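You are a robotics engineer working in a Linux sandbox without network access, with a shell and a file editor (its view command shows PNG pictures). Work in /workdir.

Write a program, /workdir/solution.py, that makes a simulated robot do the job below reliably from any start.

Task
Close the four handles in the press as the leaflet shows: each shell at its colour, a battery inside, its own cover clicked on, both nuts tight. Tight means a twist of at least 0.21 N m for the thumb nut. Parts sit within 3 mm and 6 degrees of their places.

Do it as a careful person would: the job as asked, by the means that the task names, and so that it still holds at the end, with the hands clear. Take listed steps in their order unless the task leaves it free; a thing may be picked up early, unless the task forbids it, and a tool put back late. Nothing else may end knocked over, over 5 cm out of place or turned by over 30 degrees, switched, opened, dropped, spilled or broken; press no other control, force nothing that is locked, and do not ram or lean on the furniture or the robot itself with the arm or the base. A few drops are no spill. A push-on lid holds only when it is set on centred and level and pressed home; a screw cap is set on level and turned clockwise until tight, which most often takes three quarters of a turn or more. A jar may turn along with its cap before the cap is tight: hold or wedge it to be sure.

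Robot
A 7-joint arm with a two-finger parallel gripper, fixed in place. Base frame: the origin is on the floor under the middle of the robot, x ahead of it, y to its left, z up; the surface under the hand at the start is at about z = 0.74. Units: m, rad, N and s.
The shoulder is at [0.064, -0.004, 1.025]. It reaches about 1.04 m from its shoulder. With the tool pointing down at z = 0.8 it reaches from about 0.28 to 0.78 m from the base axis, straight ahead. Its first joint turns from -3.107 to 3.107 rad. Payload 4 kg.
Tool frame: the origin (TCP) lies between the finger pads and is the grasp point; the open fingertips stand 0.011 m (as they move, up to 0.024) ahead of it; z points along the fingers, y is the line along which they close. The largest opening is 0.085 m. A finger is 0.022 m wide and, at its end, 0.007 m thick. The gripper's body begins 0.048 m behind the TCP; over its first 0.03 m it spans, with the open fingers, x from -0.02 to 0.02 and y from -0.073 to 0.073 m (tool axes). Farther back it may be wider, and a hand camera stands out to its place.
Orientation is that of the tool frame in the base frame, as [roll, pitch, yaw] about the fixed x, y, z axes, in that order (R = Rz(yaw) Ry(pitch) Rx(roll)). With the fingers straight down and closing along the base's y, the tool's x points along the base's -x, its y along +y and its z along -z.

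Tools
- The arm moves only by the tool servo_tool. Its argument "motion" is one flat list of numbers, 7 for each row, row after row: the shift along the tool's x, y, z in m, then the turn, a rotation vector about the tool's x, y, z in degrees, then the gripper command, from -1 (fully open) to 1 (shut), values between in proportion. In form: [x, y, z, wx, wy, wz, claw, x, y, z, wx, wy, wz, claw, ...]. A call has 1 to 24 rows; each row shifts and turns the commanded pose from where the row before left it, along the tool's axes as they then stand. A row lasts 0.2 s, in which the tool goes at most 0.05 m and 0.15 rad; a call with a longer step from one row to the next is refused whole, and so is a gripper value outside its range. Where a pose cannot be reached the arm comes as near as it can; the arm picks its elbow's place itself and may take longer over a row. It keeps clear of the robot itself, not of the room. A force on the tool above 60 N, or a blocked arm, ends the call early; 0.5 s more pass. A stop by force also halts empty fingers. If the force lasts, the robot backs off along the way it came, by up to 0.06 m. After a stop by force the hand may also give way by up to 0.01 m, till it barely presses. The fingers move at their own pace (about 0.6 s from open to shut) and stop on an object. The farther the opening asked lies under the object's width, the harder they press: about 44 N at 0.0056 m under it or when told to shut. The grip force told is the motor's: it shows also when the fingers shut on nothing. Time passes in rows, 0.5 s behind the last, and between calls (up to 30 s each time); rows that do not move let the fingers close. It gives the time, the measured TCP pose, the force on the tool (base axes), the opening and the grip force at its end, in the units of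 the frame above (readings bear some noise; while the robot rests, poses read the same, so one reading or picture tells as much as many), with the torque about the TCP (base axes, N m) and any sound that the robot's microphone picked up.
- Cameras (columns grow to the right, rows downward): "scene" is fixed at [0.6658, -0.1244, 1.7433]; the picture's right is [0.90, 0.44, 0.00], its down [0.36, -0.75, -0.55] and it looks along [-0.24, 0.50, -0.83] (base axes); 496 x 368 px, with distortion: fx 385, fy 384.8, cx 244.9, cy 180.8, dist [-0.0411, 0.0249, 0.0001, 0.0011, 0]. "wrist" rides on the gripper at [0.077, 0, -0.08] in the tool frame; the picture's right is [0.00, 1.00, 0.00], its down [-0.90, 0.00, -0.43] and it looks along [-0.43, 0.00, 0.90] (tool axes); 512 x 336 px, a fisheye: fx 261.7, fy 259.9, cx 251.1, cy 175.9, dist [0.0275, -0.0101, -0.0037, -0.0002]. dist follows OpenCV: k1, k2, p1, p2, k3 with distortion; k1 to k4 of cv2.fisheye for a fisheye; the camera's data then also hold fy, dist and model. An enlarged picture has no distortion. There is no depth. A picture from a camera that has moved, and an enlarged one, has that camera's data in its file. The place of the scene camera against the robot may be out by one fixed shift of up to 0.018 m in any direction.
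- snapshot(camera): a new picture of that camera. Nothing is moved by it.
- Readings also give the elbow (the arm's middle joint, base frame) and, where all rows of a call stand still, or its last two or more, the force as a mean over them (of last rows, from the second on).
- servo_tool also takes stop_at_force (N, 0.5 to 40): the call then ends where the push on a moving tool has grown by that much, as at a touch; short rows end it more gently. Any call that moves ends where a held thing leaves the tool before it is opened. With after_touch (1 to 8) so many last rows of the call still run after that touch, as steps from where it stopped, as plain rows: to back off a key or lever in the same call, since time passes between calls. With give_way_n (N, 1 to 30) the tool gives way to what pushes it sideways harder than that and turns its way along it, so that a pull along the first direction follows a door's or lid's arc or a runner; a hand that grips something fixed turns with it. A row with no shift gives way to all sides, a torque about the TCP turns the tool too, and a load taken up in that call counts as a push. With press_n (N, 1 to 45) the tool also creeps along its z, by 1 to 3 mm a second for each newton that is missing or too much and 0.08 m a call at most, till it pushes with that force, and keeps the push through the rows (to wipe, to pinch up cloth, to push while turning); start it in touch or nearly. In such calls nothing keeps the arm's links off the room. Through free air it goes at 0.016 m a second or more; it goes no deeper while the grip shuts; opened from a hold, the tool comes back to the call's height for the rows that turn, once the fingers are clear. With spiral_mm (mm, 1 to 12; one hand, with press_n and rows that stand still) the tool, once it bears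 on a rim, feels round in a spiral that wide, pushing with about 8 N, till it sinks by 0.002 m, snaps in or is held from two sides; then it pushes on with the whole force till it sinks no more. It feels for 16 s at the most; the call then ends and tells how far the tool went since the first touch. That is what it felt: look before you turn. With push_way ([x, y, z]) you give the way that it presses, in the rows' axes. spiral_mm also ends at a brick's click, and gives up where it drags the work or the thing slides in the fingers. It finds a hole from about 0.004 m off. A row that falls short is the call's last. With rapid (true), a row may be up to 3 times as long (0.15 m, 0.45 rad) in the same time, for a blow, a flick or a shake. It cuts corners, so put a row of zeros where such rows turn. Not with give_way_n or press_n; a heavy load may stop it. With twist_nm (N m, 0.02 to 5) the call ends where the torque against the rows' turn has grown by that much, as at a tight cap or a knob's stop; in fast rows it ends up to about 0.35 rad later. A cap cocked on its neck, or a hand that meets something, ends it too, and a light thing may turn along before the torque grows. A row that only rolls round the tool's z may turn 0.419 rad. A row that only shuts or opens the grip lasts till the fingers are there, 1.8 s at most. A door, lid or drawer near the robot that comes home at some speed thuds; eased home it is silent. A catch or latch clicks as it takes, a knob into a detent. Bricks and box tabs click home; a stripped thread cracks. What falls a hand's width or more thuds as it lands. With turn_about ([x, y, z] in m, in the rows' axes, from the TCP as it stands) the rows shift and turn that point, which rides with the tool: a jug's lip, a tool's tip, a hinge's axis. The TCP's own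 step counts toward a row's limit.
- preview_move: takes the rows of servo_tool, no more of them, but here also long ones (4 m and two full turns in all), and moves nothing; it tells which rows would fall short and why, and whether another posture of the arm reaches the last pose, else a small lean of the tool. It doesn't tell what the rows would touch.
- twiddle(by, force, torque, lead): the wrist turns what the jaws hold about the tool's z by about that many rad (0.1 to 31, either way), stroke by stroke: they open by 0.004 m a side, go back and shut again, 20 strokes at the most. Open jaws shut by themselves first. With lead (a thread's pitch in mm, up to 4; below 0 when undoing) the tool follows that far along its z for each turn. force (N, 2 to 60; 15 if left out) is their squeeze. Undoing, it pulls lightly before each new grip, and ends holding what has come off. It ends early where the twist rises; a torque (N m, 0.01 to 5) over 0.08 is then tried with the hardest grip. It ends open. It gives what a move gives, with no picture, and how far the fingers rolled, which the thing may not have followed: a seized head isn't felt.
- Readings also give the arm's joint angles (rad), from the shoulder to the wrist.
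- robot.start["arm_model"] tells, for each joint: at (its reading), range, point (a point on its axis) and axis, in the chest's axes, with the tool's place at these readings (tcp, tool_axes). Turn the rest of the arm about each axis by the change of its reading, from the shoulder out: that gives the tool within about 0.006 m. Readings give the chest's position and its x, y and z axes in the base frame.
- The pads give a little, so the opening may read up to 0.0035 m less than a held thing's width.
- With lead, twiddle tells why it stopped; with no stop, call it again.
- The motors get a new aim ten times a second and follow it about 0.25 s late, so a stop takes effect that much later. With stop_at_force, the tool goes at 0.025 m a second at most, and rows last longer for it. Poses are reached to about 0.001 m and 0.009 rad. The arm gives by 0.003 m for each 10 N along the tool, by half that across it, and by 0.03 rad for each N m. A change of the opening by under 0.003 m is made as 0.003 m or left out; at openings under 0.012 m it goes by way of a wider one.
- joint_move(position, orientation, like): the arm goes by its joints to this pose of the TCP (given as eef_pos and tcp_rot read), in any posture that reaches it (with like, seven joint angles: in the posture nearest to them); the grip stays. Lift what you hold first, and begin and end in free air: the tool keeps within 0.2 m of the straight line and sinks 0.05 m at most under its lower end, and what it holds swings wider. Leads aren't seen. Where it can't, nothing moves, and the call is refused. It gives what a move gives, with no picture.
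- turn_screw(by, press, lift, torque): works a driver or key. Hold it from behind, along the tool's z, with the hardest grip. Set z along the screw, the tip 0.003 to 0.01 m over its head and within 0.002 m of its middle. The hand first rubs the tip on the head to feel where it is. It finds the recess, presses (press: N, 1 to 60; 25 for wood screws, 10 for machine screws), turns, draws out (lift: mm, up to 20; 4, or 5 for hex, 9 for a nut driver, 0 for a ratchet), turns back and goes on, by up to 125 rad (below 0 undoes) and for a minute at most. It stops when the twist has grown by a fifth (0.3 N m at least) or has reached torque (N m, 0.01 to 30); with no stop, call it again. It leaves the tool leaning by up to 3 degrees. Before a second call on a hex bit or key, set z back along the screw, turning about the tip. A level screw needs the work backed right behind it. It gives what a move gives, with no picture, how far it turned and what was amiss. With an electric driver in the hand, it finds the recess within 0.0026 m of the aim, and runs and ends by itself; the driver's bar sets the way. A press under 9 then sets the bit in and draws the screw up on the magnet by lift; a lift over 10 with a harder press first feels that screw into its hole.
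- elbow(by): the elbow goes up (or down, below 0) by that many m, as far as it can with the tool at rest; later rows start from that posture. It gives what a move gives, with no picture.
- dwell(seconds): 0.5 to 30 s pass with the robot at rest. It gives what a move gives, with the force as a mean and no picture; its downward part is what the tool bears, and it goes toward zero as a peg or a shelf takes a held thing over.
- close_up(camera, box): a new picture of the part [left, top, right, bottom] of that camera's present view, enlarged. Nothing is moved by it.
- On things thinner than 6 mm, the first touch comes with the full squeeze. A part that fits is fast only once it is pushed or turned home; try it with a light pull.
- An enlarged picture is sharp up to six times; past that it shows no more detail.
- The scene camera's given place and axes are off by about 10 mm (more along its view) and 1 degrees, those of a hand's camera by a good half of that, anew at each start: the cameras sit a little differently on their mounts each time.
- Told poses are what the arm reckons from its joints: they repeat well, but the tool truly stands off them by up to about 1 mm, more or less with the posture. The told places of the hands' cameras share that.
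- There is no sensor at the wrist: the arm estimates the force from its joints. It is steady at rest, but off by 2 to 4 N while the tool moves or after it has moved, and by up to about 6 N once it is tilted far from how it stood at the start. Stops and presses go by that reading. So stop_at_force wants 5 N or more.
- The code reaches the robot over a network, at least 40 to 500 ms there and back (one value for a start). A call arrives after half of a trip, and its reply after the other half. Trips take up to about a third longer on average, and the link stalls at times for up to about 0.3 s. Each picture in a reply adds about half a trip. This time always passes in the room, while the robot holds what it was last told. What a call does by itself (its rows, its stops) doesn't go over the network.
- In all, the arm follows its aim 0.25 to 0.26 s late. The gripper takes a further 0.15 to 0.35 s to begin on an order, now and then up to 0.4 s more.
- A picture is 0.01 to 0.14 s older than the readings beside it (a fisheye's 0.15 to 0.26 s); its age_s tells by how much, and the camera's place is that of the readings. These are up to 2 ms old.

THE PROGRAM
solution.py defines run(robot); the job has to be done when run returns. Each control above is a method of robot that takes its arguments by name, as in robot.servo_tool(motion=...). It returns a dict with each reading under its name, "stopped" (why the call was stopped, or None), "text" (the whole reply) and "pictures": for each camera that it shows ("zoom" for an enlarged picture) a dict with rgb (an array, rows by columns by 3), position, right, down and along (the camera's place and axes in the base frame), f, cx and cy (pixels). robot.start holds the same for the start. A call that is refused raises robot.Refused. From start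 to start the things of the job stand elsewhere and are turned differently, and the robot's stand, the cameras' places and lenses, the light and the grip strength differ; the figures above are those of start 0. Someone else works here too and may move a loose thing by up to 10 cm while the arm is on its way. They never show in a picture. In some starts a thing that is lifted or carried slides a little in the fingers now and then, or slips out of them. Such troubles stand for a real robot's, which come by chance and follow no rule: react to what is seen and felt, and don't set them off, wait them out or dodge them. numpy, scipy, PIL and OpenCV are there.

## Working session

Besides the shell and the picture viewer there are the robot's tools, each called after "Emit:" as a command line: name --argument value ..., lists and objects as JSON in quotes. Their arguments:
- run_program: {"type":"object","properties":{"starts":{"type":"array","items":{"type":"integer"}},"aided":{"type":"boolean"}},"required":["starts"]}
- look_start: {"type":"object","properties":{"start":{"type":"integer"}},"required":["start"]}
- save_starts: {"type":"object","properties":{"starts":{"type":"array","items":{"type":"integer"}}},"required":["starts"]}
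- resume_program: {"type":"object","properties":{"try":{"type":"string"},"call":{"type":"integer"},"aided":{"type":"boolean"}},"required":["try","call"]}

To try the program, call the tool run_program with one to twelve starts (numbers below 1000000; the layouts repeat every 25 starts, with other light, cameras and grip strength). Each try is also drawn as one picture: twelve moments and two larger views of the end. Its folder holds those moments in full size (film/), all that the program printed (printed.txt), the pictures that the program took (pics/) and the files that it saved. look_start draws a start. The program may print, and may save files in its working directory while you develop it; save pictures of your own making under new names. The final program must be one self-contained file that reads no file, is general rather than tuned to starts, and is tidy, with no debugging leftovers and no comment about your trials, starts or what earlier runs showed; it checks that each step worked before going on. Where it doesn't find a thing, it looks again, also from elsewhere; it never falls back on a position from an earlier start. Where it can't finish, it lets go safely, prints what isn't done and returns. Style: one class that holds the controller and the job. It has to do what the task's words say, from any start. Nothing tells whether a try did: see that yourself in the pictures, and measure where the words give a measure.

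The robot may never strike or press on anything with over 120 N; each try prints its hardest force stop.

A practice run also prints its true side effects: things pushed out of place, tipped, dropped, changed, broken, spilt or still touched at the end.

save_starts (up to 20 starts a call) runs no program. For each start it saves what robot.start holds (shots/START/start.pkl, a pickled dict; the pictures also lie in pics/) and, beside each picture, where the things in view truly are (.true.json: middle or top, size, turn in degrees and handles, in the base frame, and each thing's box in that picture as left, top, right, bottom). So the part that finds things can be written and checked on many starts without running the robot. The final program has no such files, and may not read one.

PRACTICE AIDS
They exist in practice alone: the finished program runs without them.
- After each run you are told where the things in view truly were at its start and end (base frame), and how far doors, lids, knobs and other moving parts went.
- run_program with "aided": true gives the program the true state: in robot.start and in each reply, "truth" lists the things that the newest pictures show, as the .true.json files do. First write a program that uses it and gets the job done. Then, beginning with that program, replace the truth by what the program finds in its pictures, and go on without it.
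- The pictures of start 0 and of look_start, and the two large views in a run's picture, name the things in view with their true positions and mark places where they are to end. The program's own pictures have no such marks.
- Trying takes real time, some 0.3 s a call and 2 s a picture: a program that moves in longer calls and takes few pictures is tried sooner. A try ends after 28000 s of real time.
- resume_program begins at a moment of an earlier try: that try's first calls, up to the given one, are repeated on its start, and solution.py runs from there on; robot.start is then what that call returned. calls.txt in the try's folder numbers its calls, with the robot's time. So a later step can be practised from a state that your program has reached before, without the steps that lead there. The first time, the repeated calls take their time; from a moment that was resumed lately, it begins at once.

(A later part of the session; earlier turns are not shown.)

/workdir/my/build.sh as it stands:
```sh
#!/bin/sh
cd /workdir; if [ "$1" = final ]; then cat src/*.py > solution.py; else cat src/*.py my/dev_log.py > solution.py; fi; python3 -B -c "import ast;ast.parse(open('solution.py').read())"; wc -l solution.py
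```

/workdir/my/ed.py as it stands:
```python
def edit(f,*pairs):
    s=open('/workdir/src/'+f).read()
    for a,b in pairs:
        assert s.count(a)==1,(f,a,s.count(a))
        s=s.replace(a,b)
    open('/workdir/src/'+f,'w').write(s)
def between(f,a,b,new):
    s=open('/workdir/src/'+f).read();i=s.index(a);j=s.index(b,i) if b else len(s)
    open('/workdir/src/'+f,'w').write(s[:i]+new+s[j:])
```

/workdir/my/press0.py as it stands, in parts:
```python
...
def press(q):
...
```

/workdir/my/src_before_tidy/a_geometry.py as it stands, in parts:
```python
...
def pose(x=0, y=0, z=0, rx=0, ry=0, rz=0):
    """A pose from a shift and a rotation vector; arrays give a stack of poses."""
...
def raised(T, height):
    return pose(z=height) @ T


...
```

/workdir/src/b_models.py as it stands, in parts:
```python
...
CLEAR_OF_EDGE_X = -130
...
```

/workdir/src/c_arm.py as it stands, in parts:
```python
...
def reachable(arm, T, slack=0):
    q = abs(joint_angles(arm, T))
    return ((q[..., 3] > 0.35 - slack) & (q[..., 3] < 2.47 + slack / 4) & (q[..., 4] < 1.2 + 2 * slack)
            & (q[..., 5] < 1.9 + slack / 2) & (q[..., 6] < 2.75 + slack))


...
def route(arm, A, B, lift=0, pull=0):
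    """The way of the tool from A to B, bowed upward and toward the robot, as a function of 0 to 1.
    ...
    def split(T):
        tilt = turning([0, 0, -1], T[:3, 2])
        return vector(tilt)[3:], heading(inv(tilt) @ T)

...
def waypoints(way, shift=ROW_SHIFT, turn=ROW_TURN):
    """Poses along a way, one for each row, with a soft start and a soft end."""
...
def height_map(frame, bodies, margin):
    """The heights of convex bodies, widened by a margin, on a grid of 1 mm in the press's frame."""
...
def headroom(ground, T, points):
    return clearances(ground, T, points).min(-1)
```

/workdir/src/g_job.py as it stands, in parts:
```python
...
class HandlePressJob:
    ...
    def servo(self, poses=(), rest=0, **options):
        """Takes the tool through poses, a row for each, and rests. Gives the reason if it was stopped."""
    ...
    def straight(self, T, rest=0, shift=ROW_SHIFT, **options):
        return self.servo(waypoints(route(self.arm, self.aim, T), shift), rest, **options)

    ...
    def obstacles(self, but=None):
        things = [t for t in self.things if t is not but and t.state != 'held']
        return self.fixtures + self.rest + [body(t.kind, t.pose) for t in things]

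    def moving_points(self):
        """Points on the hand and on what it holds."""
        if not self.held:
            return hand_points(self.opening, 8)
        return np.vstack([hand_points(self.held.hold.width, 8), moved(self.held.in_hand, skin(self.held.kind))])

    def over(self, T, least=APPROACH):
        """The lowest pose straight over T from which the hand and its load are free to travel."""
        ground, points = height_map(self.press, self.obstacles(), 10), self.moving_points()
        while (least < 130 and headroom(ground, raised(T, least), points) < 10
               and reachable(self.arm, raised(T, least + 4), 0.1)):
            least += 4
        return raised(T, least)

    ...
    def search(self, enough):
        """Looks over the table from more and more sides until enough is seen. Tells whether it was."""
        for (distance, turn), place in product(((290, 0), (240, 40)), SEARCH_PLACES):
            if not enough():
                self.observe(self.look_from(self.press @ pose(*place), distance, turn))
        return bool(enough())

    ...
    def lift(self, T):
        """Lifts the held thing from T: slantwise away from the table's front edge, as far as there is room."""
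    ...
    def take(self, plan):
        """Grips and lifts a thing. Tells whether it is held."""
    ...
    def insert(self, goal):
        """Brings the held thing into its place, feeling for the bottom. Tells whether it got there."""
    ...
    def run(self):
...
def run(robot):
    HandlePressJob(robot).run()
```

```bash
cd /workdir && cat > my/lifts.py <<'EOF'
import glob,re,sys,numpy as np
from collections import defaultdict
D=defaultdict(list)
for f in sorted(sum((glob.glob(f'/workdir/runs/{p}/log.txt') for p in sys.argv[1:]),[])):
    cur=None; run=f.split('/')[-2]
    for l in open(f):
        m=re.search(r'> take plan\(<(\w+) (\w+) loose \[([^\]]*)\]',l)
        if '> take' in l: cur=m and (m.group(2),float(m.group(3).split()[0]))
        m=re.search(r'in_hand True change \[([^\]]*)\]',l)
        if m and cur:
            v=np.array(m.group(1).split(),float); D[cur[0],'slant' if cur[1]<-150 and int(run[:3])>=37 else 'straight'].append((run,v)); cur=None
for k in sorted(D):
    A=np.array([v for _,v in D[k]]); print(k,len(A),'z:',np.sort(A[:,2])[:5],'..',np.median(A[:,2]).round(1),'max|rot|',np.sort(abs(A[:,3:]).max(1))[-4:])
EOF
python3 my/lifts.py '030*' '037*'
```

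```text
('bar', 'slant') 4 z: [0. 0. 0. 0.] .. 0.0 max|rot| [0.1 0.1 0.2 0.4]
('bar', 'straight') 13 z: [0. 0. 0. 0. 0.] .. 0.0 max|rot| [0.2 0.3 0.6 0.7]
('battery', 'slant') 2 z: [-0.5 -0.2] .. -0.4 max|rot| [0.1 0.1]
('battery', 'straight') 62 z: [-3.3 -0.5 -0.3 -0.3 -0.3] .. 0.0 max|rot| [0.4 0.5 0.5 0.6]
('cover', 'slant') 8 z: [-3.6  0.2  0.4  0.5  0.6] .. 0.6 max|rot| [0.6 0.7 0.7 0.8]
('cover', 'straight') 56 z: [-0.3 -0.2 -0.2 -0.1 -0.1] .. 0.5 max|rot| [0.7 0.7 0.7 0.9]
('nut', 'straight') 47 z: [-0.2 -0.2 -0.2 -0.2 -0.1] .. 0.3 max|rot| [2.  2.2 2.3 2.4]
('shell', 'slant') 6 z: [-1.6 -1.1 -0.9 -0.9 -0.6] .. -0.9 max|rot| [0.9 0.9 0.9 1. ]
('shell', 'straight') 69 z: [-5.1 -4.5 -2.7 -2.  -1.5] .. -0.7 max|rot| [3.3 3.5 3.9 4.6]
```

```bash
cd /workdir && cat > /tmp/e.py <<'EOF'
import sys; sys.path.insert(0,'/workdir/my')
from ed import *
between('g_job.py',"    def lift(self, T):","    def take(self, plan):",'''    def lift(self, T):
        """Lifts the held thing from T: slantwise away from the table's front edge, as far as there is room."""
        ground, points = height_map(self.press, self.obstacles(), 6), self.moving_points()
        start = raised(self.aim, 5)
        for shift in np.arange(CLEAR_OF_EDGE_X - (inv(self.press) @ T)[0, 3], 20, -25):
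            way = route(self.arm, start, self.over(pose(*shift * self.press[:2, 0]) @ T, 35))
            poses = waypoints(way, 8)
            if headroom(ground, poses, points).min() > 2 and reachable(self.arm, poses).all():
                self.servo([start, *waypoints(way, 20)])
                return
        self.straight(self.over(T, 35), shift=20)

''')
EOF
python3 /tmp/e.py; my/build.sh
```

```text
2075 solution.py
```

Emit:
run_program --starts '[62,64,65,66,67,68,69,70,71,72,73,63]'

```text
start 62: the program ran to its end; ended at 1052 s after 365 calls; force stops 0; side effects: none; picture: runs/038_start62/film.png
truly, at the start (base frame, m): pink handle shell middle [0.464, 0.66, 0.754], turned 86.0 degrees; battery pack middle [0.278, 0.419, 0.752], turned 113.0 degrees; green handle shell middle [0.318, 0.542, 0.754], turned -2.0 degrees; battery pack middle [0.397, 0.356, 0.752], turned 137.0 degrees; yellow handle shell middle [0.236, 0.658, 0.754], turned 72.0 degrees; battery pack middle [0.44, 0.303, 0.752], turned 51.0 degrees; blue handle shell middle [0.151, 0.534, 0.754], turned -129.0 degrees; battery pack middle [0.507, 0.227, 0.752], turned 67.0 degrees; clamp bar middle [0.347, 0.261, 0.748], turned -42.0 degrees; pink handle cover middle [0.628, 0.106, 0.756], turned 39.0 degrees; green handle cover middle [0.74, 0.196, 0.756], turned 39.0 degrees; yellow handle cover middle [0.58, 0.165, 0.756], turned 39.0 degrees; blue handle cover middle [0.692, 0.255, 0.756], turned 39.0 degrees; thumb nut middle [0.184, 0.712, 0.748], turned 44.0 degrees; thumb nut middle [0.832, 0.17, 0.748], turned 94.0 degrees
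truly, at the end (base frame, m): pink handle shell middle [0.452, 0.487, 0.767], turned 45.0 degrees; green handle shell middle [0.501, 0.437, 0.767], turned 45.0 degrees; yellow handle shell middle [0.55, 0.388, 0.767], turned 45.0 degrees; blue handle shell middle [0.6, 0.339, 0.767], turned 45.0 degrees; clamp bar middle [0.517, 0.403, 0.796], turned -45.0 degrees; pink handle cover middle [0.451, 0.486, 0.784], turned 45.0 degrees; green handle cover middle [0.5, 0.436, 0.784], turned 45.0 degrees; yellow handle cover middle [0.549, 0.387, 0.784], turned 45.0 degrees; blue handle cover middle [0.599, 0.338, 0.784], turned 45.0 degrees; thumb nut middle [0.405, 0.516, 0.813], turned 32.0 degrees; thumb nut middle [0.629, 0.292, 0.813], turned 85.0 degrees; cover rest middle [0.661, 0.181, 0.746], turned -51.0 degrees; leaflet middle [0.764, 0.51, 0.873], turned -30.0 degrees
Done: four handles are closed and clamped, and both nuts are tight.

start 64: the program ran to its end; ended at 1272 s after 397 calls; force stops 0; side effects: none; picture: runs/038_start64/film.png
truly, at the start (base frame, m): pink handle shell middle [0.313, 0.676, 0.754], turned -17.0 degrees; battery pack middle [0.284, 0.403, 0.752], turned -107.0 degrees; green handle shell middle [0.227, 0.586, 0.754], turned 58.0 degrees; battery pack middle [0.406, 0.594, 0.752], turned 138.0 degrees; yellow handle shell middle [0.245, 0.848, 0.754], turned -163.0 degrees; battery pack middle [0.397, 0.256, 0.752], turned -76.0 degrees; blue handle shell middle [0.07, 0.569, 0.754], turned -38.0 degrees; battery pack middle [0.475, 0.079, 0.752], turned -143.0 degrees; clamp bar middle [0.261, 0.288, 0.748], turned -48.0 degrees; pink handle cover middle [0.596, 0.126, 0.756], turned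 51.0 degrees; green handle cover middle [0.686, 0.239, 0.756], turned 51.0 degrees; yellow handle cover middle [0.537, 0.174, 0.756], turned 51.0 degrees; blue handle cover middle [0.627, 0.286, 0.756], turned 51.0 degrees; thumb nut middle [0.127, 0.695, 0.748], turned -36.0 degrees; thumb nut middle [0.705, 0.074, 0.748], turned -42.0 degrees
truly, at the end (base frame, m): pink handle shell middle [0.345, 0.523, 0.767], turned 45.0 degrees; green handle shell middle [0.394, 0.473, 0.767], turned 45.0 degrees; yellow handle shell middle [0.444, 0.423, 0.767], turned 45.0 degrees; blue handle shell middle [0.493, 0.374, 0.767], turned 45.0 degrees; clamp bar middle [0.411, 0.438, 0.796], turned -45.0 degrees; pink handle cover middle [0.344, 0.522, 0.784], turned 45.0 degrees; green handle cover middle [0.393, 0.472, 0.784], turned 45.0 degrees; yellow handle cover middle [0.443, 0.422, 0.784], turned 45.0 degrees; blue handle cover middle [0.493, 0.373, 0.784], turned 45.0 degrees; thumb nut middle [0.299, 0.551, 0.813], turned -89.0 degrees; thumb nut middle [0.522, 0.328, 0.813], turned -33.0 degrees; cover rest middle [0.613, 0.207, 0.746], turned -39.0 degrees; leaflet middle [0.616, 0.611, 0.873], turned -47.0 degrees
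Done: four handles are closed and clamped, and both nuts are tight.

start 65: the program ran to its end; ended at 1248 s after 356 calls; force stops 0; side effects: none; picture: runs/038_start65/film.png
truly, at the start (base frame, m): pink handle shell middle [0.358, 0.695, 0.754], turned 103.0 degrees; battery pack middle [0.221, 0.41, 0.752], turned 117.0 degrees; green handle shell middle [0.152, 0.5, 0.754], turned 95.0 degrees; battery pack middle [0.274, 0.361, 0.752], turned -149.0 degrees; yellow handle shell middle [0.242, 0.798, 0.754], turned -99.0 degrees; battery pack middle [0.333, 0.293, 0.752], turned 125.0 degrees; blue handle shell middle [0.241, 0.633, 0.754], turned -121.0 degrees; battery pack middle [0.429, 0.264, 0.752], turned 177.0 degrees; clamp bar middle [0.205, 0.328, 0.748], turned 137.0 degrees; pink handle cover middle [0.599, 0.153, 0.756], turned 53.0 degrees; green handle cover middle [0.684, 0.268, 0.756], turned 53.0 degrees; yellow handle cover middle [0.538, 0.198, 0.756], turned 53.0 degrees; blue handle cover middle [0.623, 0.313, 0.756], turned 53.0 degrees; thumb nut middle [0.072, 0.704, 0.748], turned -25.0 degrees; thumb nut middle [0.601, 0.039, 0.748], turned -150.0 degrees; cover rest middle [0.612, 0.234, 0.746], turned -37.0 degrees
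truly, at the end (base frame, m): pink handle shell middle [0.345, 0.523, 0.767], turned 45.0 degrees; green handle shell middle [0.395, 0.473, 0.767], turned 45.0 degrees; yellow handle shell middle [0.445, 0.423, 0.767], turned 45.0 degrees; blue handle shell middle [0.493, 0.374, 0.767], turned 45.0 degrees; clamp bar middle [0.412, 0.439, 0.796], turned 135.0 degrees; pink handle cover middle [0.344, 0.522, 0.784], turned 45.0 degrees; green handle cover middle [0.394, 0.473, 0.784], turned 45.0 degrees; yellow handle cover middle [0.444, 0.422, 0.784], turned 45.0 degrees; blue handle cover middle [0.492, 0.373, 0.784], turned 45.0 degrees; thumb nut middle [0.299, 0.551, 0.813], turned -72.0 degrees; thumb nut middle [0.522, 0.328, 0.813], turned -149.0 degrees; cover rest middle [0.612, 0.234, 0.746], turned -37.0 degrees; leaflet middle [0.657, 0.579, 0.873], turned -49.0 degrees
Done: four handles are closed and clamped, and both nuts are tight.

start 66: the program ran to its end; ended at 1001 s after 307 calls; force stops 0; side effects: none; picture: runs/038_start66/film.png
truly, at the start (base frame, m): pink handle shell middle [0.301, 0.592, 0.754], turned 42.0 degrees; battery pack middle [0.26, 0.39, 0.752], turned -160.0 degrees; green handle shell middle [0.193, 0.483, 0.754], turned 25.0 degrees; battery pack middle [0.302, 0.338, 0.752], turned 41.0 degrees; yellow handle shell middle [0.184, 0.617, 0.754], turned 23.0 degrees; battery pack middle [0.374, 0.272, 0.752], turned 167.0 degrees; blue handle shell middle [0.043, 0.581, 0.754], turned 123.0 degrees; battery pack middle [0.477, 0.169, 0.752], turned 43.0 degrees; clamp bar middle [0.264, 0.272, 0.748], turned -49.0 degrees; pink handle cover middle [0.664, 0.174, 0.756], turned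 54.0 degrees; green handle cover middle [0.748, 0.291, 0.756], turned 54.0 degrees; yellow handle cover middle [0.602, 0.219, 0.756], turned 54.0 degrees; blue handle cover middle [0.687, 0.335, 0.756], turned 54.0 degrees; thumb nut middle [0.12, 0.667, 0.748], turned -7.0 degrees; thumb nut middle [0.818, 0.162, 0.748], turned -28.0 degrees
truly, at the end (base frame, m): pink handle shell middle [0.381, 0.487, 0.767], turned 45.0 degrees; green handle shell middle [0.43, 0.437, 0.767], turned 44.0 degrees; yellow handle shell middle [0.479, 0.388, 0.767], turned 45.0 degrees; blue handle shell middle [0.53, 0.338, 0.767], turned 45.0 degrees; clamp bar middle [0.446, 0.404, 0.796], turned -45.0 degrees; pink handle cover middle [0.38, 0.486, 0.784], turned 45.0 degrees; green handle cover middle [0.429, 0.436, 0.784], turned 45.0 degrees; yellow handle cover middle [0.478, 0.387, 0.784], turned 45.0 degrees; blue handle cover middle [0.529, 0.337, 0.784], turned 45.0 degrees; thumb nut middle [0.334, 0.516, 0.813], turned -61.0 degrees; thumb nut middle [0.558, 0.292, 0.813], turned -35.0 degrees; cover rest middle [0.676, 0.256, 0.746], turned -36.0 degrees; leaflet middle [0.546, 0.644, 0.873], turned -32.0 degrees
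Done: four handles are closed and clamped, and both nuts are tight.

start 67: the program ran to its end; ended at 1061 s after 345 calls; force stops 0; side effects: none; picture: runs/038_start67/film.png
truly, at the start (base frame, m): pink handle shell middle [0.36, 0.748, 0.754], turned 55.0 degrees; battery pack middle [0.441, 0.295, 0.752], turned 151.0 degrees; green handle shell middle [0.175, 0.543, 0.754], turned 28.0 degrees; battery pack middle [0.365, 0.388, 0.752], turned -136.0 degrees; yellow handle shell middle [0.251, 0.779, 0.754], turned 54.0 degrees; battery pack middle [0.508, 0.106, 0.752], turned 90.0 degrees; blue handle shell middle [0.076, 0.774, 0.754], turned -88.0 degrees; battery pack middle [0.58, 0.044, 0.752], turned -50.0 degrees; clamp bar middle [0.314, 0.314, 0.748], turned -43.0 degrees; pink handle cover middle [0.594, 0.188, 0.756], turned 42.0 degrees; green handle cover middle [0.7, 0.284, 0.756], turned 42.0 degrees; yellow handle cover middle [0.543, 0.244, 0.756], turned 42.0 degrees; blue handle cover middle [0.65, 0.341, 0.756], turned 42.0 degrees; thumb nut middle [0.154, 0.653, 0.748], turned -137.0 degrees; thumb nut middle [0.668, 0.106, 0.748], turned -117.0 degrees
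truly, at the end (base frame, m): pink handle shell middle [0.381, 0.557, 0.767], turned 45.0 degrees; green handle shell middle [0.43, 0.508, 0.767], turned 45.0 degrees; yellow handle shell middle [0.48, 0.459, 0.767], turned 45.0 degrees; blue handle shell middle [0.529, 0.409, 0.767], turned 45.0 degrees; clamp bar middle [0.446, 0.474, 0.796], turned -45.0 degrees; pink handle cover middle [0.38, 0.556, 0.784], turned 45.0 degrees; green handle cover middle [0.429, 0.507, 0.784], turned 45.0 degrees; yellow handle cover middle [0.479, 0.458, 0.784], turned 45.0 degrees; blue handle cover middle [0.528, 0.408, 0.784], turned 45.0 degrees; thumb nut middle [0.334, 0.586, 0.813], turned -168.0 degrees; thumb nut middle [0.558, 0.363, 0.813], turned -123.0 degrees; cover rest middle [0.623, 0.265, 0.746], turned -48.0 degrees; leaflet middle [0.691, 0.593, 0.873], turned -37.0 degrees
Done: four handles are closed and clamped, and both nuts are tight.

start 68: the program ran to its end; ended at 1240 s after 424 calls; force stops 0; side effects: none; picture: runs/038_start68/film.png
truly, at the start (base frame, m): pink handle shell middle [0.24, 0.612, 0.754], turned -35.0 degrees; battery pack middle [0.243, 0.418, 0.752], turned 59.0 degrees; green handle shell middle [0.164, 0.521, 0.754], turned -124.0 degrees; battery pack middle [0.292, 0.377, 0.752], turned 47.0 degrees; yellow handle shell middle [0.307, 0.834, 0.754], turned -98.0 degrees; battery pack middle [0.376, 0.297, 0.752], turned -89.0 degrees; blue handle shell middle [0.035, 0.546, 0.754], turned 78.0 degrees; battery pack middle [0.424, 0.23, 0.752], turned -148.0 degrees; clamp bar middle [0.285, 0.237, 0.748], turned -43.0 degrees; pink handle cover middle [0.568, 0.068, 0.756], turned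 49.0 degrees; green handle cover middle [0.662, 0.177, 0.756], turned 49.0 degrees; yellow handle cover middle [0.51, 0.118, 0.756], turned 49.0 degrees; blue handle cover middle [0.605, 0.227, 0.756], turned 49.0 degrees; thumb nut middle [0.095, 0.717, 0.748], turned 120.0 degrees; thumb nut middle [0.837, 0.247, 0.748], turned 85.0 degrees; cover rest middle [0.587, 0.148, 0.746], turned -41.0 degrees
truly, at the end (base frame, m): pink handle shell middle [0.345, 0.523, 0.767], turned 45.0 degrees; green handle shell middle [0.395, 0.473, 0.767], turned 45.0 degrees; yellow handle shell middle [0.444, 0.423, 0.767], turned 45.0 degrees; blue handle shell middle [0.493, 0.373, 0.767], turned 45.0 degrees; clamp bar middle [0.411, 0.438, 0.796], turned -45.0 degrees; pink handle cover middle [0.344, 0.522, 0.784], turned 45.0 degrees; green handle cover middle [0.394, 0.473, 0.784], turned 45.0 degrees; yellow handle cover middle [0.443, 0.422, 0.784], turned 45.0 degrees; blue handle cover middle [0.492, 0.372, 0.784], turned 45.0 degrees; thumb nut middle [0.299, 0.551, 0.813], turned 111.0 degrees; thumb nut middle [0.522, 0.328, 0.813], turned 84.0 degrees; leaflet middle [0.543, 0.62, 0.873], turned -53.0 degrees; cover rest middle [0.587, 0.148, 0.746], turned -41.0 degrees
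Done: four handles are closed and clamped, and both nuts are tight.

start 69: the program ran to its end; ended at 1083 s after 355 calls; force stops 0; side effects: none; picture: runs/038_start69/film.png
truly, at the start (base frame, m): pink handle shell middle [0.278, 0.713, 0.754], turned 83.0 degrees; battery pack middle [0.268, 0.468, 0.752], turned 26.0 degrees; green handle shell middle [0.147, 0.612, 0.754], turned -21.0 degrees; battery pack middle [0.396, 0.358, 0.752], turned -131.0 degrees; yellow handle shell middle [0.186, 0.808, 0.754], turned 24.0 degrees; battery pack middle [0.305, 0.416, 0.752], turned -137.0 degrees; blue handle shell middle [0.077, 0.56, 0.754], turned 141.0 degrees; battery pack middle [0.43, 0.297, 0.752], turned 132.0 degrees; clamp bar middle [0.246, 0.369, 0.748], turned -47.0 degrees; pink handle cover middle [0.535, 0.161, 0.756], turned 43.0 degrees; green handle cover middle [0.639, 0.26, 0.756], turned 43.0 degrees; yellow handle cover middle [0.483, 0.216, 0.756], turned 43.0 degrees; blue handle cover middle [0.587, 0.315, 0.756], turned 43.0 degrees; thumb nut middle [0.043, 0.691, 0.748], turned -124.0 degrees; thumb nut middle [0.696, 0.17, 0.748], turned -116.0 degrees; cover rest middle [0.562, 0.239, 0.746], turned -47.0 degrees
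truly, at the end (base frame, m): pink handle shell middle [0.345, 0.593, 0.767], turned 45.0 degrees; green handle shell middle [0.394, 0.543, 0.767], turned 45.0 degrees; yellow handle shell middle [0.445, 0.494, 0.767], turned 45.0 degrees; blue handle shell middle [0.494, 0.444, 0.767], turned 45.0 degrees; clamp bar middle [0.41, 0.51, 0.796], turned -45.0 degrees; pink handle cover middle [0.344, 0.592, 0.784], turned 45.0 degrees; green handle cover middle [0.393, 0.542, 0.784], turned 45.0 degrees; yellow handle cover middle [0.444, 0.493, 0.784], turned 45.0 degrees; blue handle cover middle [0.493, 0.443, 0.784], turned 45.0 degrees; thumb nut middle [0.299, 0.622, 0.813], turned -161.0 degrees; thumb nut middle [0.523, 0.398, 0.813], turned 149.0 degrees; cover rest middle [0.562, 0.239, 0.746], turned -47.0 degrees; leaflet middle [0.558, 0.722, 0.873], turned -53.0 degrees
Done: four handles are closed and clamped, and both nuts are tight.

start 70: the program ran to its end; ended at 1173 s after 383 calls; force stops 0; side effects: none; picture: runs/038_start70/film.png
truly, at the start (base frame, m): pink handle shell middle [0.319, 0.598, 0.754], turned 43.0 degrees; battery pack middle [0.283, 0.358, 0.752], turned -138.0 degrees; green handle shell middle [0.233, 0.483, 0.754], turned 18.0 degrees; battery pack middle [0.186, 0.374, 0.752], turned 162.0 degrees; yellow handle shell middle [0.311, 0.75, 0.754], turned 28.0 degrees; battery pack middle [0.381, 0.311, 0.752], turned -89.0 degrees; blue handle shell middle [0.071, 0.51, 0.754], turned 147.0 degrees; battery pack middle [0.409, 0.223, 0.752], turned -11.0 degrees; clamp bar middle [0.363, 0.165, 0.748], turned -45.0 degrees; pink handle cover middle [0.665, 0.08, 0.756], turned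 46.0 degrees; green handle cover middle [0.764, 0.185, 0.756], turned 46.0 degrees; yellow handle cover middle [0.61, 0.133, 0.756], turned 46.0 degrees; blue handle cover middle [0.709, 0.237, 0.756], turned 46.0 degrees; thumb nut middle [0.21, 0.586, 0.748], turned -111.0 degrees; thumb nut middle [0.799, 0.04, 0.748], turned -149.0 degrees; cover rest middle [0.688, 0.16, 0.746], turned -44.0 degrees
truly, at the end (base frame, m): pink handle shell middle [0.416, 0.451, 0.767], turned 45.0 degrees; green handle shell middle [0.465, 0.402, 0.767], turned 45.0 degrees; yellow handle shell middle [0.515, 0.353, 0.767], turned 45.0 degrees; blue handle shell middle [0.564, 0.304, 0.767], turned 45.0 degrees; clamp bar middle [0.482, 0.369, 0.796], turned -45.0 degrees; pink handle cover middle [0.416, 0.45, 0.784], turned 45.0 degrees; green handle cover middle [0.464, 0.401, 0.784], turned 45.0 degrees; yellow handle cover middle [0.514, 0.352, 0.784], turned 45.0 degrees; blue handle cover middle [0.564, 0.303, 0.784], turned 45.0 degrees; thumb nut middle [0.37, 0.48, 0.813], turned -149.0 degrees; thumb nut middle [0.593, 0.257, 0.813], turned -137.0 degrees; cover rest middle [0.688, 0.16, 0.746], turned -44.0 degrees; leaflet middle [0.66, 0.599, 0.873], turned -36.0 degrees
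Done: four handles are closed and clamped, and both nuts are tight.

start 71: the program ran to its end; ended at 1094 s after 336 calls; force stops 0; side effects: none; picture: runs/038_start71/film.png
truly, at the start (base frame, m): pink handle shell middle [0.489, 0.629, 0.754], turned 41.0 degrees; battery pack middle [0.364, 0.326, 0.752], turned 140.0 degrees; green handle shell middle [0.28, 0.405, 0.754], turned 153.0 degrees; battery pack middle [0.419, 0.249, 0.752], turned 74.0 degrees; yellow handle shell middle [0.236, 0.566, 0.754], turned -66.0 degrees; battery pack middle [0.565, -0.038, 0.752], turned 118.0 degrees; blue handle shell middle [0.133, 0.484, 0.754], turned -90.0 degrees; battery pack middle [0.518, 0.15, 0.752], turned -80.0 degrees; clamp bar middle [0.383, 0.164, 0.748], turned -50.0 degrees; pink handle cover middle [0.66, 0.008, 0.756], turned 40.0 degrees; green handle cover middle [0.771, 0.1, 0.756], turned 40.0 degrees; yellow handle cover middle [0.612, 0.067, 0.756], turned 40.0 degrees; blue handle cover middle [0.723, 0.159, 0.756], turned 40.0 degrees; thumb nut middle [0.303, 0.655, 0.748], turned 75.0 degrees; thumb nut middle [0.844, 0.043, 0.748], turned -60.0 degrees
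truly, at the end (base frame, m): pink handle shell middle [0.451, 0.415, 0.767], turned 45.0 degrees; green handle shell middle [0.501, 0.366, 0.767], turned 45.0 degrees; yellow handle shell middle [0.55, 0.316, 0.767], turned 45.0 degrees; blue handle shell middle [0.6, 0.268, 0.767], turned 45.0 degrees; clamp bar middle [0.517, 0.332, 0.796], turned -45.0 degrees; pink handle cover middle [0.45, 0.414, 0.784], turned 45.0 degrees; green handle cover middle [0.5, 0.365, 0.784], turned 45.0 degrees; yellow handle cover middle [0.549, 0.315, 0.784], turned 45.0 degrees; blue handle cover middle [0.599, 0.267, 0.784], turned 45.0 degrees; thumb nut middle [0.405, 0.445, 0.813], turned 22.0 degrees; thumb nut middle [0.629, 0.221, 0.813], turned -64.0 degrees; cover rest middle [0.693, 0.085, 0.746], turned -50.0 degrees; leaflet middle [0.738, 0.449, 0.873], turned -56.0 degrees
Done: four handles are closed and clamped, and both nuts are tight.

start 72: the program ran to its end; ended at 1114 s after 349 calls; force stops 0; side effects: none; picture: runs/038_start72/film.png
truly, at the start (base frame, m): pink handle shell middle [0.336, 0.479, 0.754], turned -33.0 degrees; battery pack middle [0.399, 0.713, 0.752], turned -41.0 degrees; green handle shell middle [0.248, 0.412, 0.754], turned -129.0 degrees; battery pack middle [0.392, 0.331, 0.752], turned 61.0 degrees; yellow handle shell middle [0.25, 0.636, 0.754], turned -75.0 degrees; battery pack middle [0.662, -0.006, 0.752], turned 61.0 degrees; blue handle shell middle [0.163, 0.539, 0.754], turned -92.0 degrees; battery pack middle [0.535, 0.209, 0.752], turned -149.0 degrees; clamp bar middle [0.415, 0.208, 0.748], turned -44.0 degrees; pink handle cover middle [0.744, 0.084, 0.756], turned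 37.0 degrees; green handle cover middle [0.859, 0.171, 0.756], turned 37.0 degrees; yellow handle cover middle [0.698, 0.144, 0.756], turned 37.0 degrees; blue handle cover middle [0.813, 0.231, 0.756], turned 37.0 degrees; thumb nut middle [0.15, 0.708, 0.748], turned -145.0 degrees; thumb nut middle [0.756, -0.064, 0.748], turned -90.0 degrees
truly, at the end (base frame, m): pink handle shell middle [0.486, 0.451, 0.767], turned 45.0 degrees; green handle shell middle [0.536, 0.403, 0.767], turned 45.0 degrees; yellow handle shell middle [0.584, 0.352, 0.767], turned 45.0 degrees; blue handle shell middle [0.635, 0.304, 0.768], turned 45.0 degrees; clamp bar middle [0.552, 0.368, 0.796], turned -45.0 degrees; pink handle cover middle [0.485, 0.45, 0.784], turned 45.0 degrees; green handle cover middle [0.535, 0.402, 0.784], turned 45.0 degrees; yellow handle cover middle [0.584, 0.351, 0.784], turned 45.0 degrees; blue handle cover middle [0.634, 0.303, 0.784], turned 45.0 degrees; thumb nut middle [0.44, 0.48, 0.813], turned 154.0 degrees; thumb nut middle [0.664, 0.257, 0.813], turned -77.0 degrees; cover rest middle [0.78, 0.158, 0.746], turned -53.0 degrees; leaflet middle [0.712, 0.612, 0.873], turned -34.0 degrees
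Done: four handles are closed and clamped, and both nuts are tight.

start 73: the program ran to its end; ended at 1060 s after 327 calls; force stops 0; side effects: none; picture: runs/038_start73/film.png
truly, at the start (base frame, m): pink handle shell middle [0.286, 0.578, 0.754], turned 169.0 degrees; battery pack middle [0.107, 0.605, 0.752], turned -123.0 degrees; green handle shell middle [0.196, 0.49, 0.754], turned 40.0 degrees; battery pack middle [0.251, 0.45, 0.752], turned -134.0 degrees; yellow handle shell middle [0.255, 0.723, 0.754], turned 50.0 degrees; battery pack middle [0.421, 0.276, 0.752], turned 45.0 degrees; blue handle shell middle [0.068, 0.5, 0.754], turned -20.0 degrees; battery pack middle [0.308, 0.395, 0.752], turned 142.0 degrees; clamp bar middle [0.282, 0.252, 0.748], turned -43.0 degrees; pink handle cover middle [0.579, 0.031, 0.756], turned 45.0 degrees; green handle cover middle [0.681, 0.132, 0.756], turned 45.0 degrees; yellow handle cover middle [0.525, 0.084, 0.756], turned 45.0 degrees; blue handle cover middle [0.627, 0.186, 0.756], turned 45.0 degrees; thumb nut middle [0.027, 0.708, 0.748], turned 73.0 degrees; thumb nut middle [0.895, 0.236, 0.748], turned -173.0 degrees
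truly, at the end (base frame, m): pink handle shell middle [0.381, 0.487, 0.767], turned 45.0 degrees; green handle shell middle [0.431, 0.437, 0.767], turned 45.0 degrees; yellow handle shell middle [0.48, 0.388, 0.767], turned 45.0 degrees; blue handle shell middle [0.529, 0.339, 0.767], turned 45.0 degrees; clamp bar middle [0.446, 0.404, 0.796], turned -45.0 degrees; pink handle cover middle [0.38, 0.486, 0.784], turned 45.0 degrees; green handle cover middle [0.43, 0.437, 0.784], turned 45.0 degrees; yellow handle cover middle [0.479, 0.387, 0.784], turned 45.0 degrees; blue handle cover middle [0.528, 0.338, 0.784], turned 45.0 degrees; thumb nut middle [0.334, 0.515, 0.813], turned 22.0 degrees; thumb nut middle [0.558, 0.292, 0.813], turned -167.0 degrees; cover rest middle [0.604, 0.109, 0.746], turned -45.0 degrees; leaflet middle [0.711, 0.501, 0.873], turned -58.0 degrees
Done: four handles are closed and clamped, and both nuts are tight.

start 63: the program ran to its end; ended at 1136 s after 340 calls; force stops 0; side effects: none; picture: runs/038_start63/film.png
truly, at the start (base frame, m): pink handle shell middle [0.289, 0.641, 0.754], turned 48.0 degrees; battery pack middle [0.133, 0.654, 0.752], turned 143.0 degrees; green handle shell middle [0.148, 0.493, 0.754], turned 173.0 degrees; battery pack middle [0.247, 0.419, 0.752], turned -48.0 degrees; yellow handle shell middle [0.237, 0.805, 0.754], turned -81.0 degrees; battery pack middle [0.299, 0.369, 0.752], turned 36.0 degrees; blue handle shell middle [0.029, 0.599, 0.754], turned 18.0 degrees; battery pack middle [0.398, 0.236, 0.752], turned -160.0 degrees; clamp bar middle [0.246, 0.279, 0.748], turned -47.0 degrees; pink handle cover middle [0.524, 0.097, 0.756], turned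 49.0 degrees; green handle cover middle [0.618, 0.206, 0.756], turned 49.0 degrees; yellow handle cover middle [0.467, 0.147, 0.756], turned 49.0 degrees; blue handle cover middle [0.561, 0.256, 0.756], turned 49.0 degrees; thumb nut middle [0.095, 0.778, 0.748], turned 93.0 degrees; thumb nut middle [0.65, 0.056, 0.748], turned -27.0 degrees; cover rest middle [0.543, 0.178, 0.746], turned -41.0 degrees
truly, at the end (base frame, m): pink handle shell middle [0.345, 0.522, 0.767], turned 45.0 degrees; green handle shell middle [0.395, 0.473, 0.767], turned 45.0 degrees; yellow handle shell middle [0.444, 0.424, 0.767], turned 45.0 degrees; blue handle shell middle [0.493, 0.374, 0.767], turned 45.0 degrees; clamp bar middle [0.41, 0.439, 0.796], turned -45.0 degrees; pink handle cover middle [0.344, 0.521, 0.784], turned 45.0 degrees; green handle cover middle [0.394, 0.472, 0.784], turned 45.0 degrees; yellow handle cover middle [0.443, 0.423, 0.784], turned 45.0 degrees; blue handle cover middle [0.493, 0.373, 0.784], turned 45.0 degrees; thumb nut middle [0.299, 0.551, 0.813], turned 73.0 degrees; thumb nut middle [0.522, 0.328, 0.813], turned 5.0 degrees; cover rest middle [0.543, 0.178, 0.746], turned -41.0 degrees; leaflet middle [0.633, 0.602, 0.873], turned -31.0 degrees
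Done: four handles are closed and clamped, and both nuts are tight.
```

```bash
cd /workdir && ls && ls runs | tail -15 && cat my/build.sh && wc -l src/*.py && grep -i twidd runs/038_start69/log.txt | head -30
```

```text
my
pics
runs
shots
solution.py
src
start0
037_start23
037_start38
037_start48
038_start62
038_start63
038_start64
038_start65
038_start66
038_start67
038_start68
038_start69
038_start70
038_start71
038_start72
038_start73
#!/bin/sh
cd /workdir; if [ "$1" = final ]; then cat src/*.py > solution.py; else cat src/*.py my/dev_log.py > solution.py; fi; python3 -B -c "import ast;ast.parse(open('solution.py').read())"; wc -l solution.py
  101 src/a_geometry.py
  129 src/b_models.py
  125 src/c_arm.py
  244 src/d_vision.py
  140 src/e_finding.py
  193 src/e_strays.py
  159 src/f_grasps.py
  840 src/g_job.py
 1931 total
 286  653.5   . twidd  {'by': 31, 'force': 15, 'torque': 0.32, 'lead': 1.25} [  -3.1 -158.4   83.9    0.    -1.2  169.8] w=47.3 F=[0.8 0.8 1. ] q3=0.63 q56=-0.5,1.2 q7=-2.92 fingers rolled=14.137 strokes=6
 293  731.2       . twidd  {'by': 31, 'force': 15, 'torque': 0.32, 'lead': 1.25} [  -3.5 -157.9   76.3    0.3    0.   169.4] w=47.3 F=[-0.2 -0.4  1.2] q3=0.62 q56=-0.5,1.2 q7=-2.92 fingers rolled=15.882 strokes=6
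 300  788.5       . twidd  {'by': 31, 'force': 15, 'torque': 0.32, 'lead': 1.25} [  -3.5 -158.2   77.     0.1   -0.   -52.4] w=47.3 F=[-0.7  1.   0.3] q3=0.07 q56=-0.1,1.1 q7=-0.80 stopped=the twist at the wrist rose to the torque asked for fingers rolled=7.941 strokes=5
 318  883.7   . twidd  {'by': 31, 'force': 15, 'torque': 0.32, 'lead': 1.25} [  -3.7  158.2   81.3    0.1   -1.2 -139.8] w=47.3 F=[-1.5  0.1  1.2] q3=0.35 q56=-0.3,1.3 q7=-2.73 fingers rolled=13.788 strokes=5
 325  961.0       . twidd  {'by': 31, 'force': 15, 'torque': 0.32, 'lead': 1.25} [  -3.9  157.9   78.5    0.2   -0.7 -150.4] w=47.7 F=[-1.6  1.1  2.3] q3=0.41 q56=-0.4,1.3 q7=-2.88 fingers rolled=15.708 strokes=6
 332 1014.6       . twidd  {'by': 31, 'force': 15, 'torque': 0.32, 'lead': 1.25} [ -3.7 157.9  76.9   0.2  -0.5  -2.4] w=48.1 F=[ 0.3 -1.2  0.8] q3=-0.07 q56=0.1,1.2 q7=-0.49 stopped=the twist at the wrist rose to the torque asked for fingers rolled=6.51 strokes=5
 341 1041.4   . twidd  {'by': 31, 'force': 15, 'torque': 0.32, 'lead': 1.25} [ -4.7 157.4  75.5   0.2   0.1  19.6] w=46.8 F=[-1.   0.8  0.1] q3=-0.15 q56=0.1,1.3 q7=-0.13 stopped=the twist at the wrist rose to the torque asked for fingers rolled=0.175 strokes=2
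 350 1070.8   . twidd  {'by': 31, 'force': 15, 'torque': 0.32, 'lead': 1.25} [  -2.6 -158.1   77.2    0.1   -0.1  -32.6] w=47.3 F=[-1.2  0.5  0.9] q3=0.04 q56=-0.0,1.1 q7=-0.47 stopped=the twist at the wrist rose to the torque asked for fingers rolled=0.506 strokes=2
```

```bash
cd /workdir && cat my/ev my/lg my/seq; my/ev 038 2>&1 | head -120
```

```text
#!/bin/sh
# ev run [from to]: the events round drops
awk -v a=${2:-0} -v b=${3:-9999} '$1>=a && $1<=b' /workdir/runs/$1/log.txt | grep -e "${G:-left \|EXAMINE close\|> take\|free_spot\|< insert False\|< take False\|< sits False\|< click False\|< centre False\|< tighten False\|thread False\|rose above\|REFUSED\|Traceback\|noplan\|< way_out\|< untwist\|passed its limit\|< hunt None}" | sed 's/  */ /g; s/\[ /[/g; s/ \. servo.*stopped=/ /; s/> take plan(//; s/ loose//; s/^ *\([0-9]*\) [0-9.]* /\1 /' | cut -c1-${W:-170}
#!/bin/sh
# lg run from to [grep pattern]
awk -v a=$2 -v b=$3 '$1>=a && $1<=b' /workdir/runs/$1/log.txt | grep -v '< plan\|snapshot\|close_up\|> take\|< take plan\|release\|home_in\|> sits\|< fit_one' | grep -e "${4:-.}" | sed 's/stopped=stopped in row [0-9]*: the force on the tool changed.*/TOUCH/; s/  */ /g' | cut -c1-${W:-190}
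#!/bin/sh
awk '{print $4}' /workdir/runs/$1/calls.txt | sed 's/servo_tool/s/;s/snapshot/P/;s/close_up/Z/;s/twiddle/T/;s/joint_move/J/;s/elbow/E/' | tr -d '\n' | fold -w 100; echo
awk: fatal: cannot open file `/workdir/runs/038/log.txt' for reading: No such file or directory
```

```bash
cd /workdir && for s in 62 63 64 65 66 67 68 69 70 71 72 73; do echo "== $s"; G='left \|< insert False\|< take False\|< sits False\|< click False\|< centre False\|< tighten False\|thread False\|rose above\|REFUSED\|Traceback\|noplan\|passed its limit\|< hunt None' W=140 my/ev 038_start$s; cat runs/038_start$s/printed.txt | tail -3; done
```

```text
== 62
228 stopped in row 8: the held thing left the tool; the commanded pose is now the measured one stopped in row 8=the held thing left the tool
230 < take False (0.2s)
Done: four handles are closed and clamped, and both nuts are tight.
== 63
Done: four handles are closed and clamped, and both nuts are tight.
== 64
17 < plan noplan (0.1s)
30 < plan noplan (0.0s)
44 < plan noplan (0.1s)
57 < plan noplan (0.1s)
70 < plan noplan (0.0s)
142 stopped in row 5: the held thing left the tool; the commanded pose is now the measured one stopped in row 5=the held thing left the tool
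144 < take False (0.2s)
Done: four handles are closed and clamped, and both nuts are tight.
== 65
154 stopped in row 5: the held thing left the tool; the commanded pose is now the measured one stopped in row 5=the held thing left the tool
156 < take False (0.1s)
Done: four handles are closed and clamped, and both nuts are tight.
== 66
Done: four handles are closed and clamped, and both nuts are tight.
== 67
282 < take False (0.1s)
Done: four handles are closed and clamped, and both nuts are tight.
== 68
42 stopped in row 24: the held thing left the tool; the commanded pose is now the measured one stopped in row 24=the held thing left the too
44 < insert False (0.1s)
288 < take False (0.1s)
Done: four handles are closed and clamped, and both nuts are tight.
== 69
154 < take False (0.1s)
Done: four handles are closed and clamped, and both nuts are tight.
== 70
25 < take False (0.1s)
Done: four handles are closed and clamped, and both nuts are tight.
== 71
Done: four handles are closed and clamped, and both nuts are tight.
== 72
Done: four handles are closed and clamped, and both nuts are tight.
== 73
Done: four handles are closed and clamped, and both nuts are tight.
```

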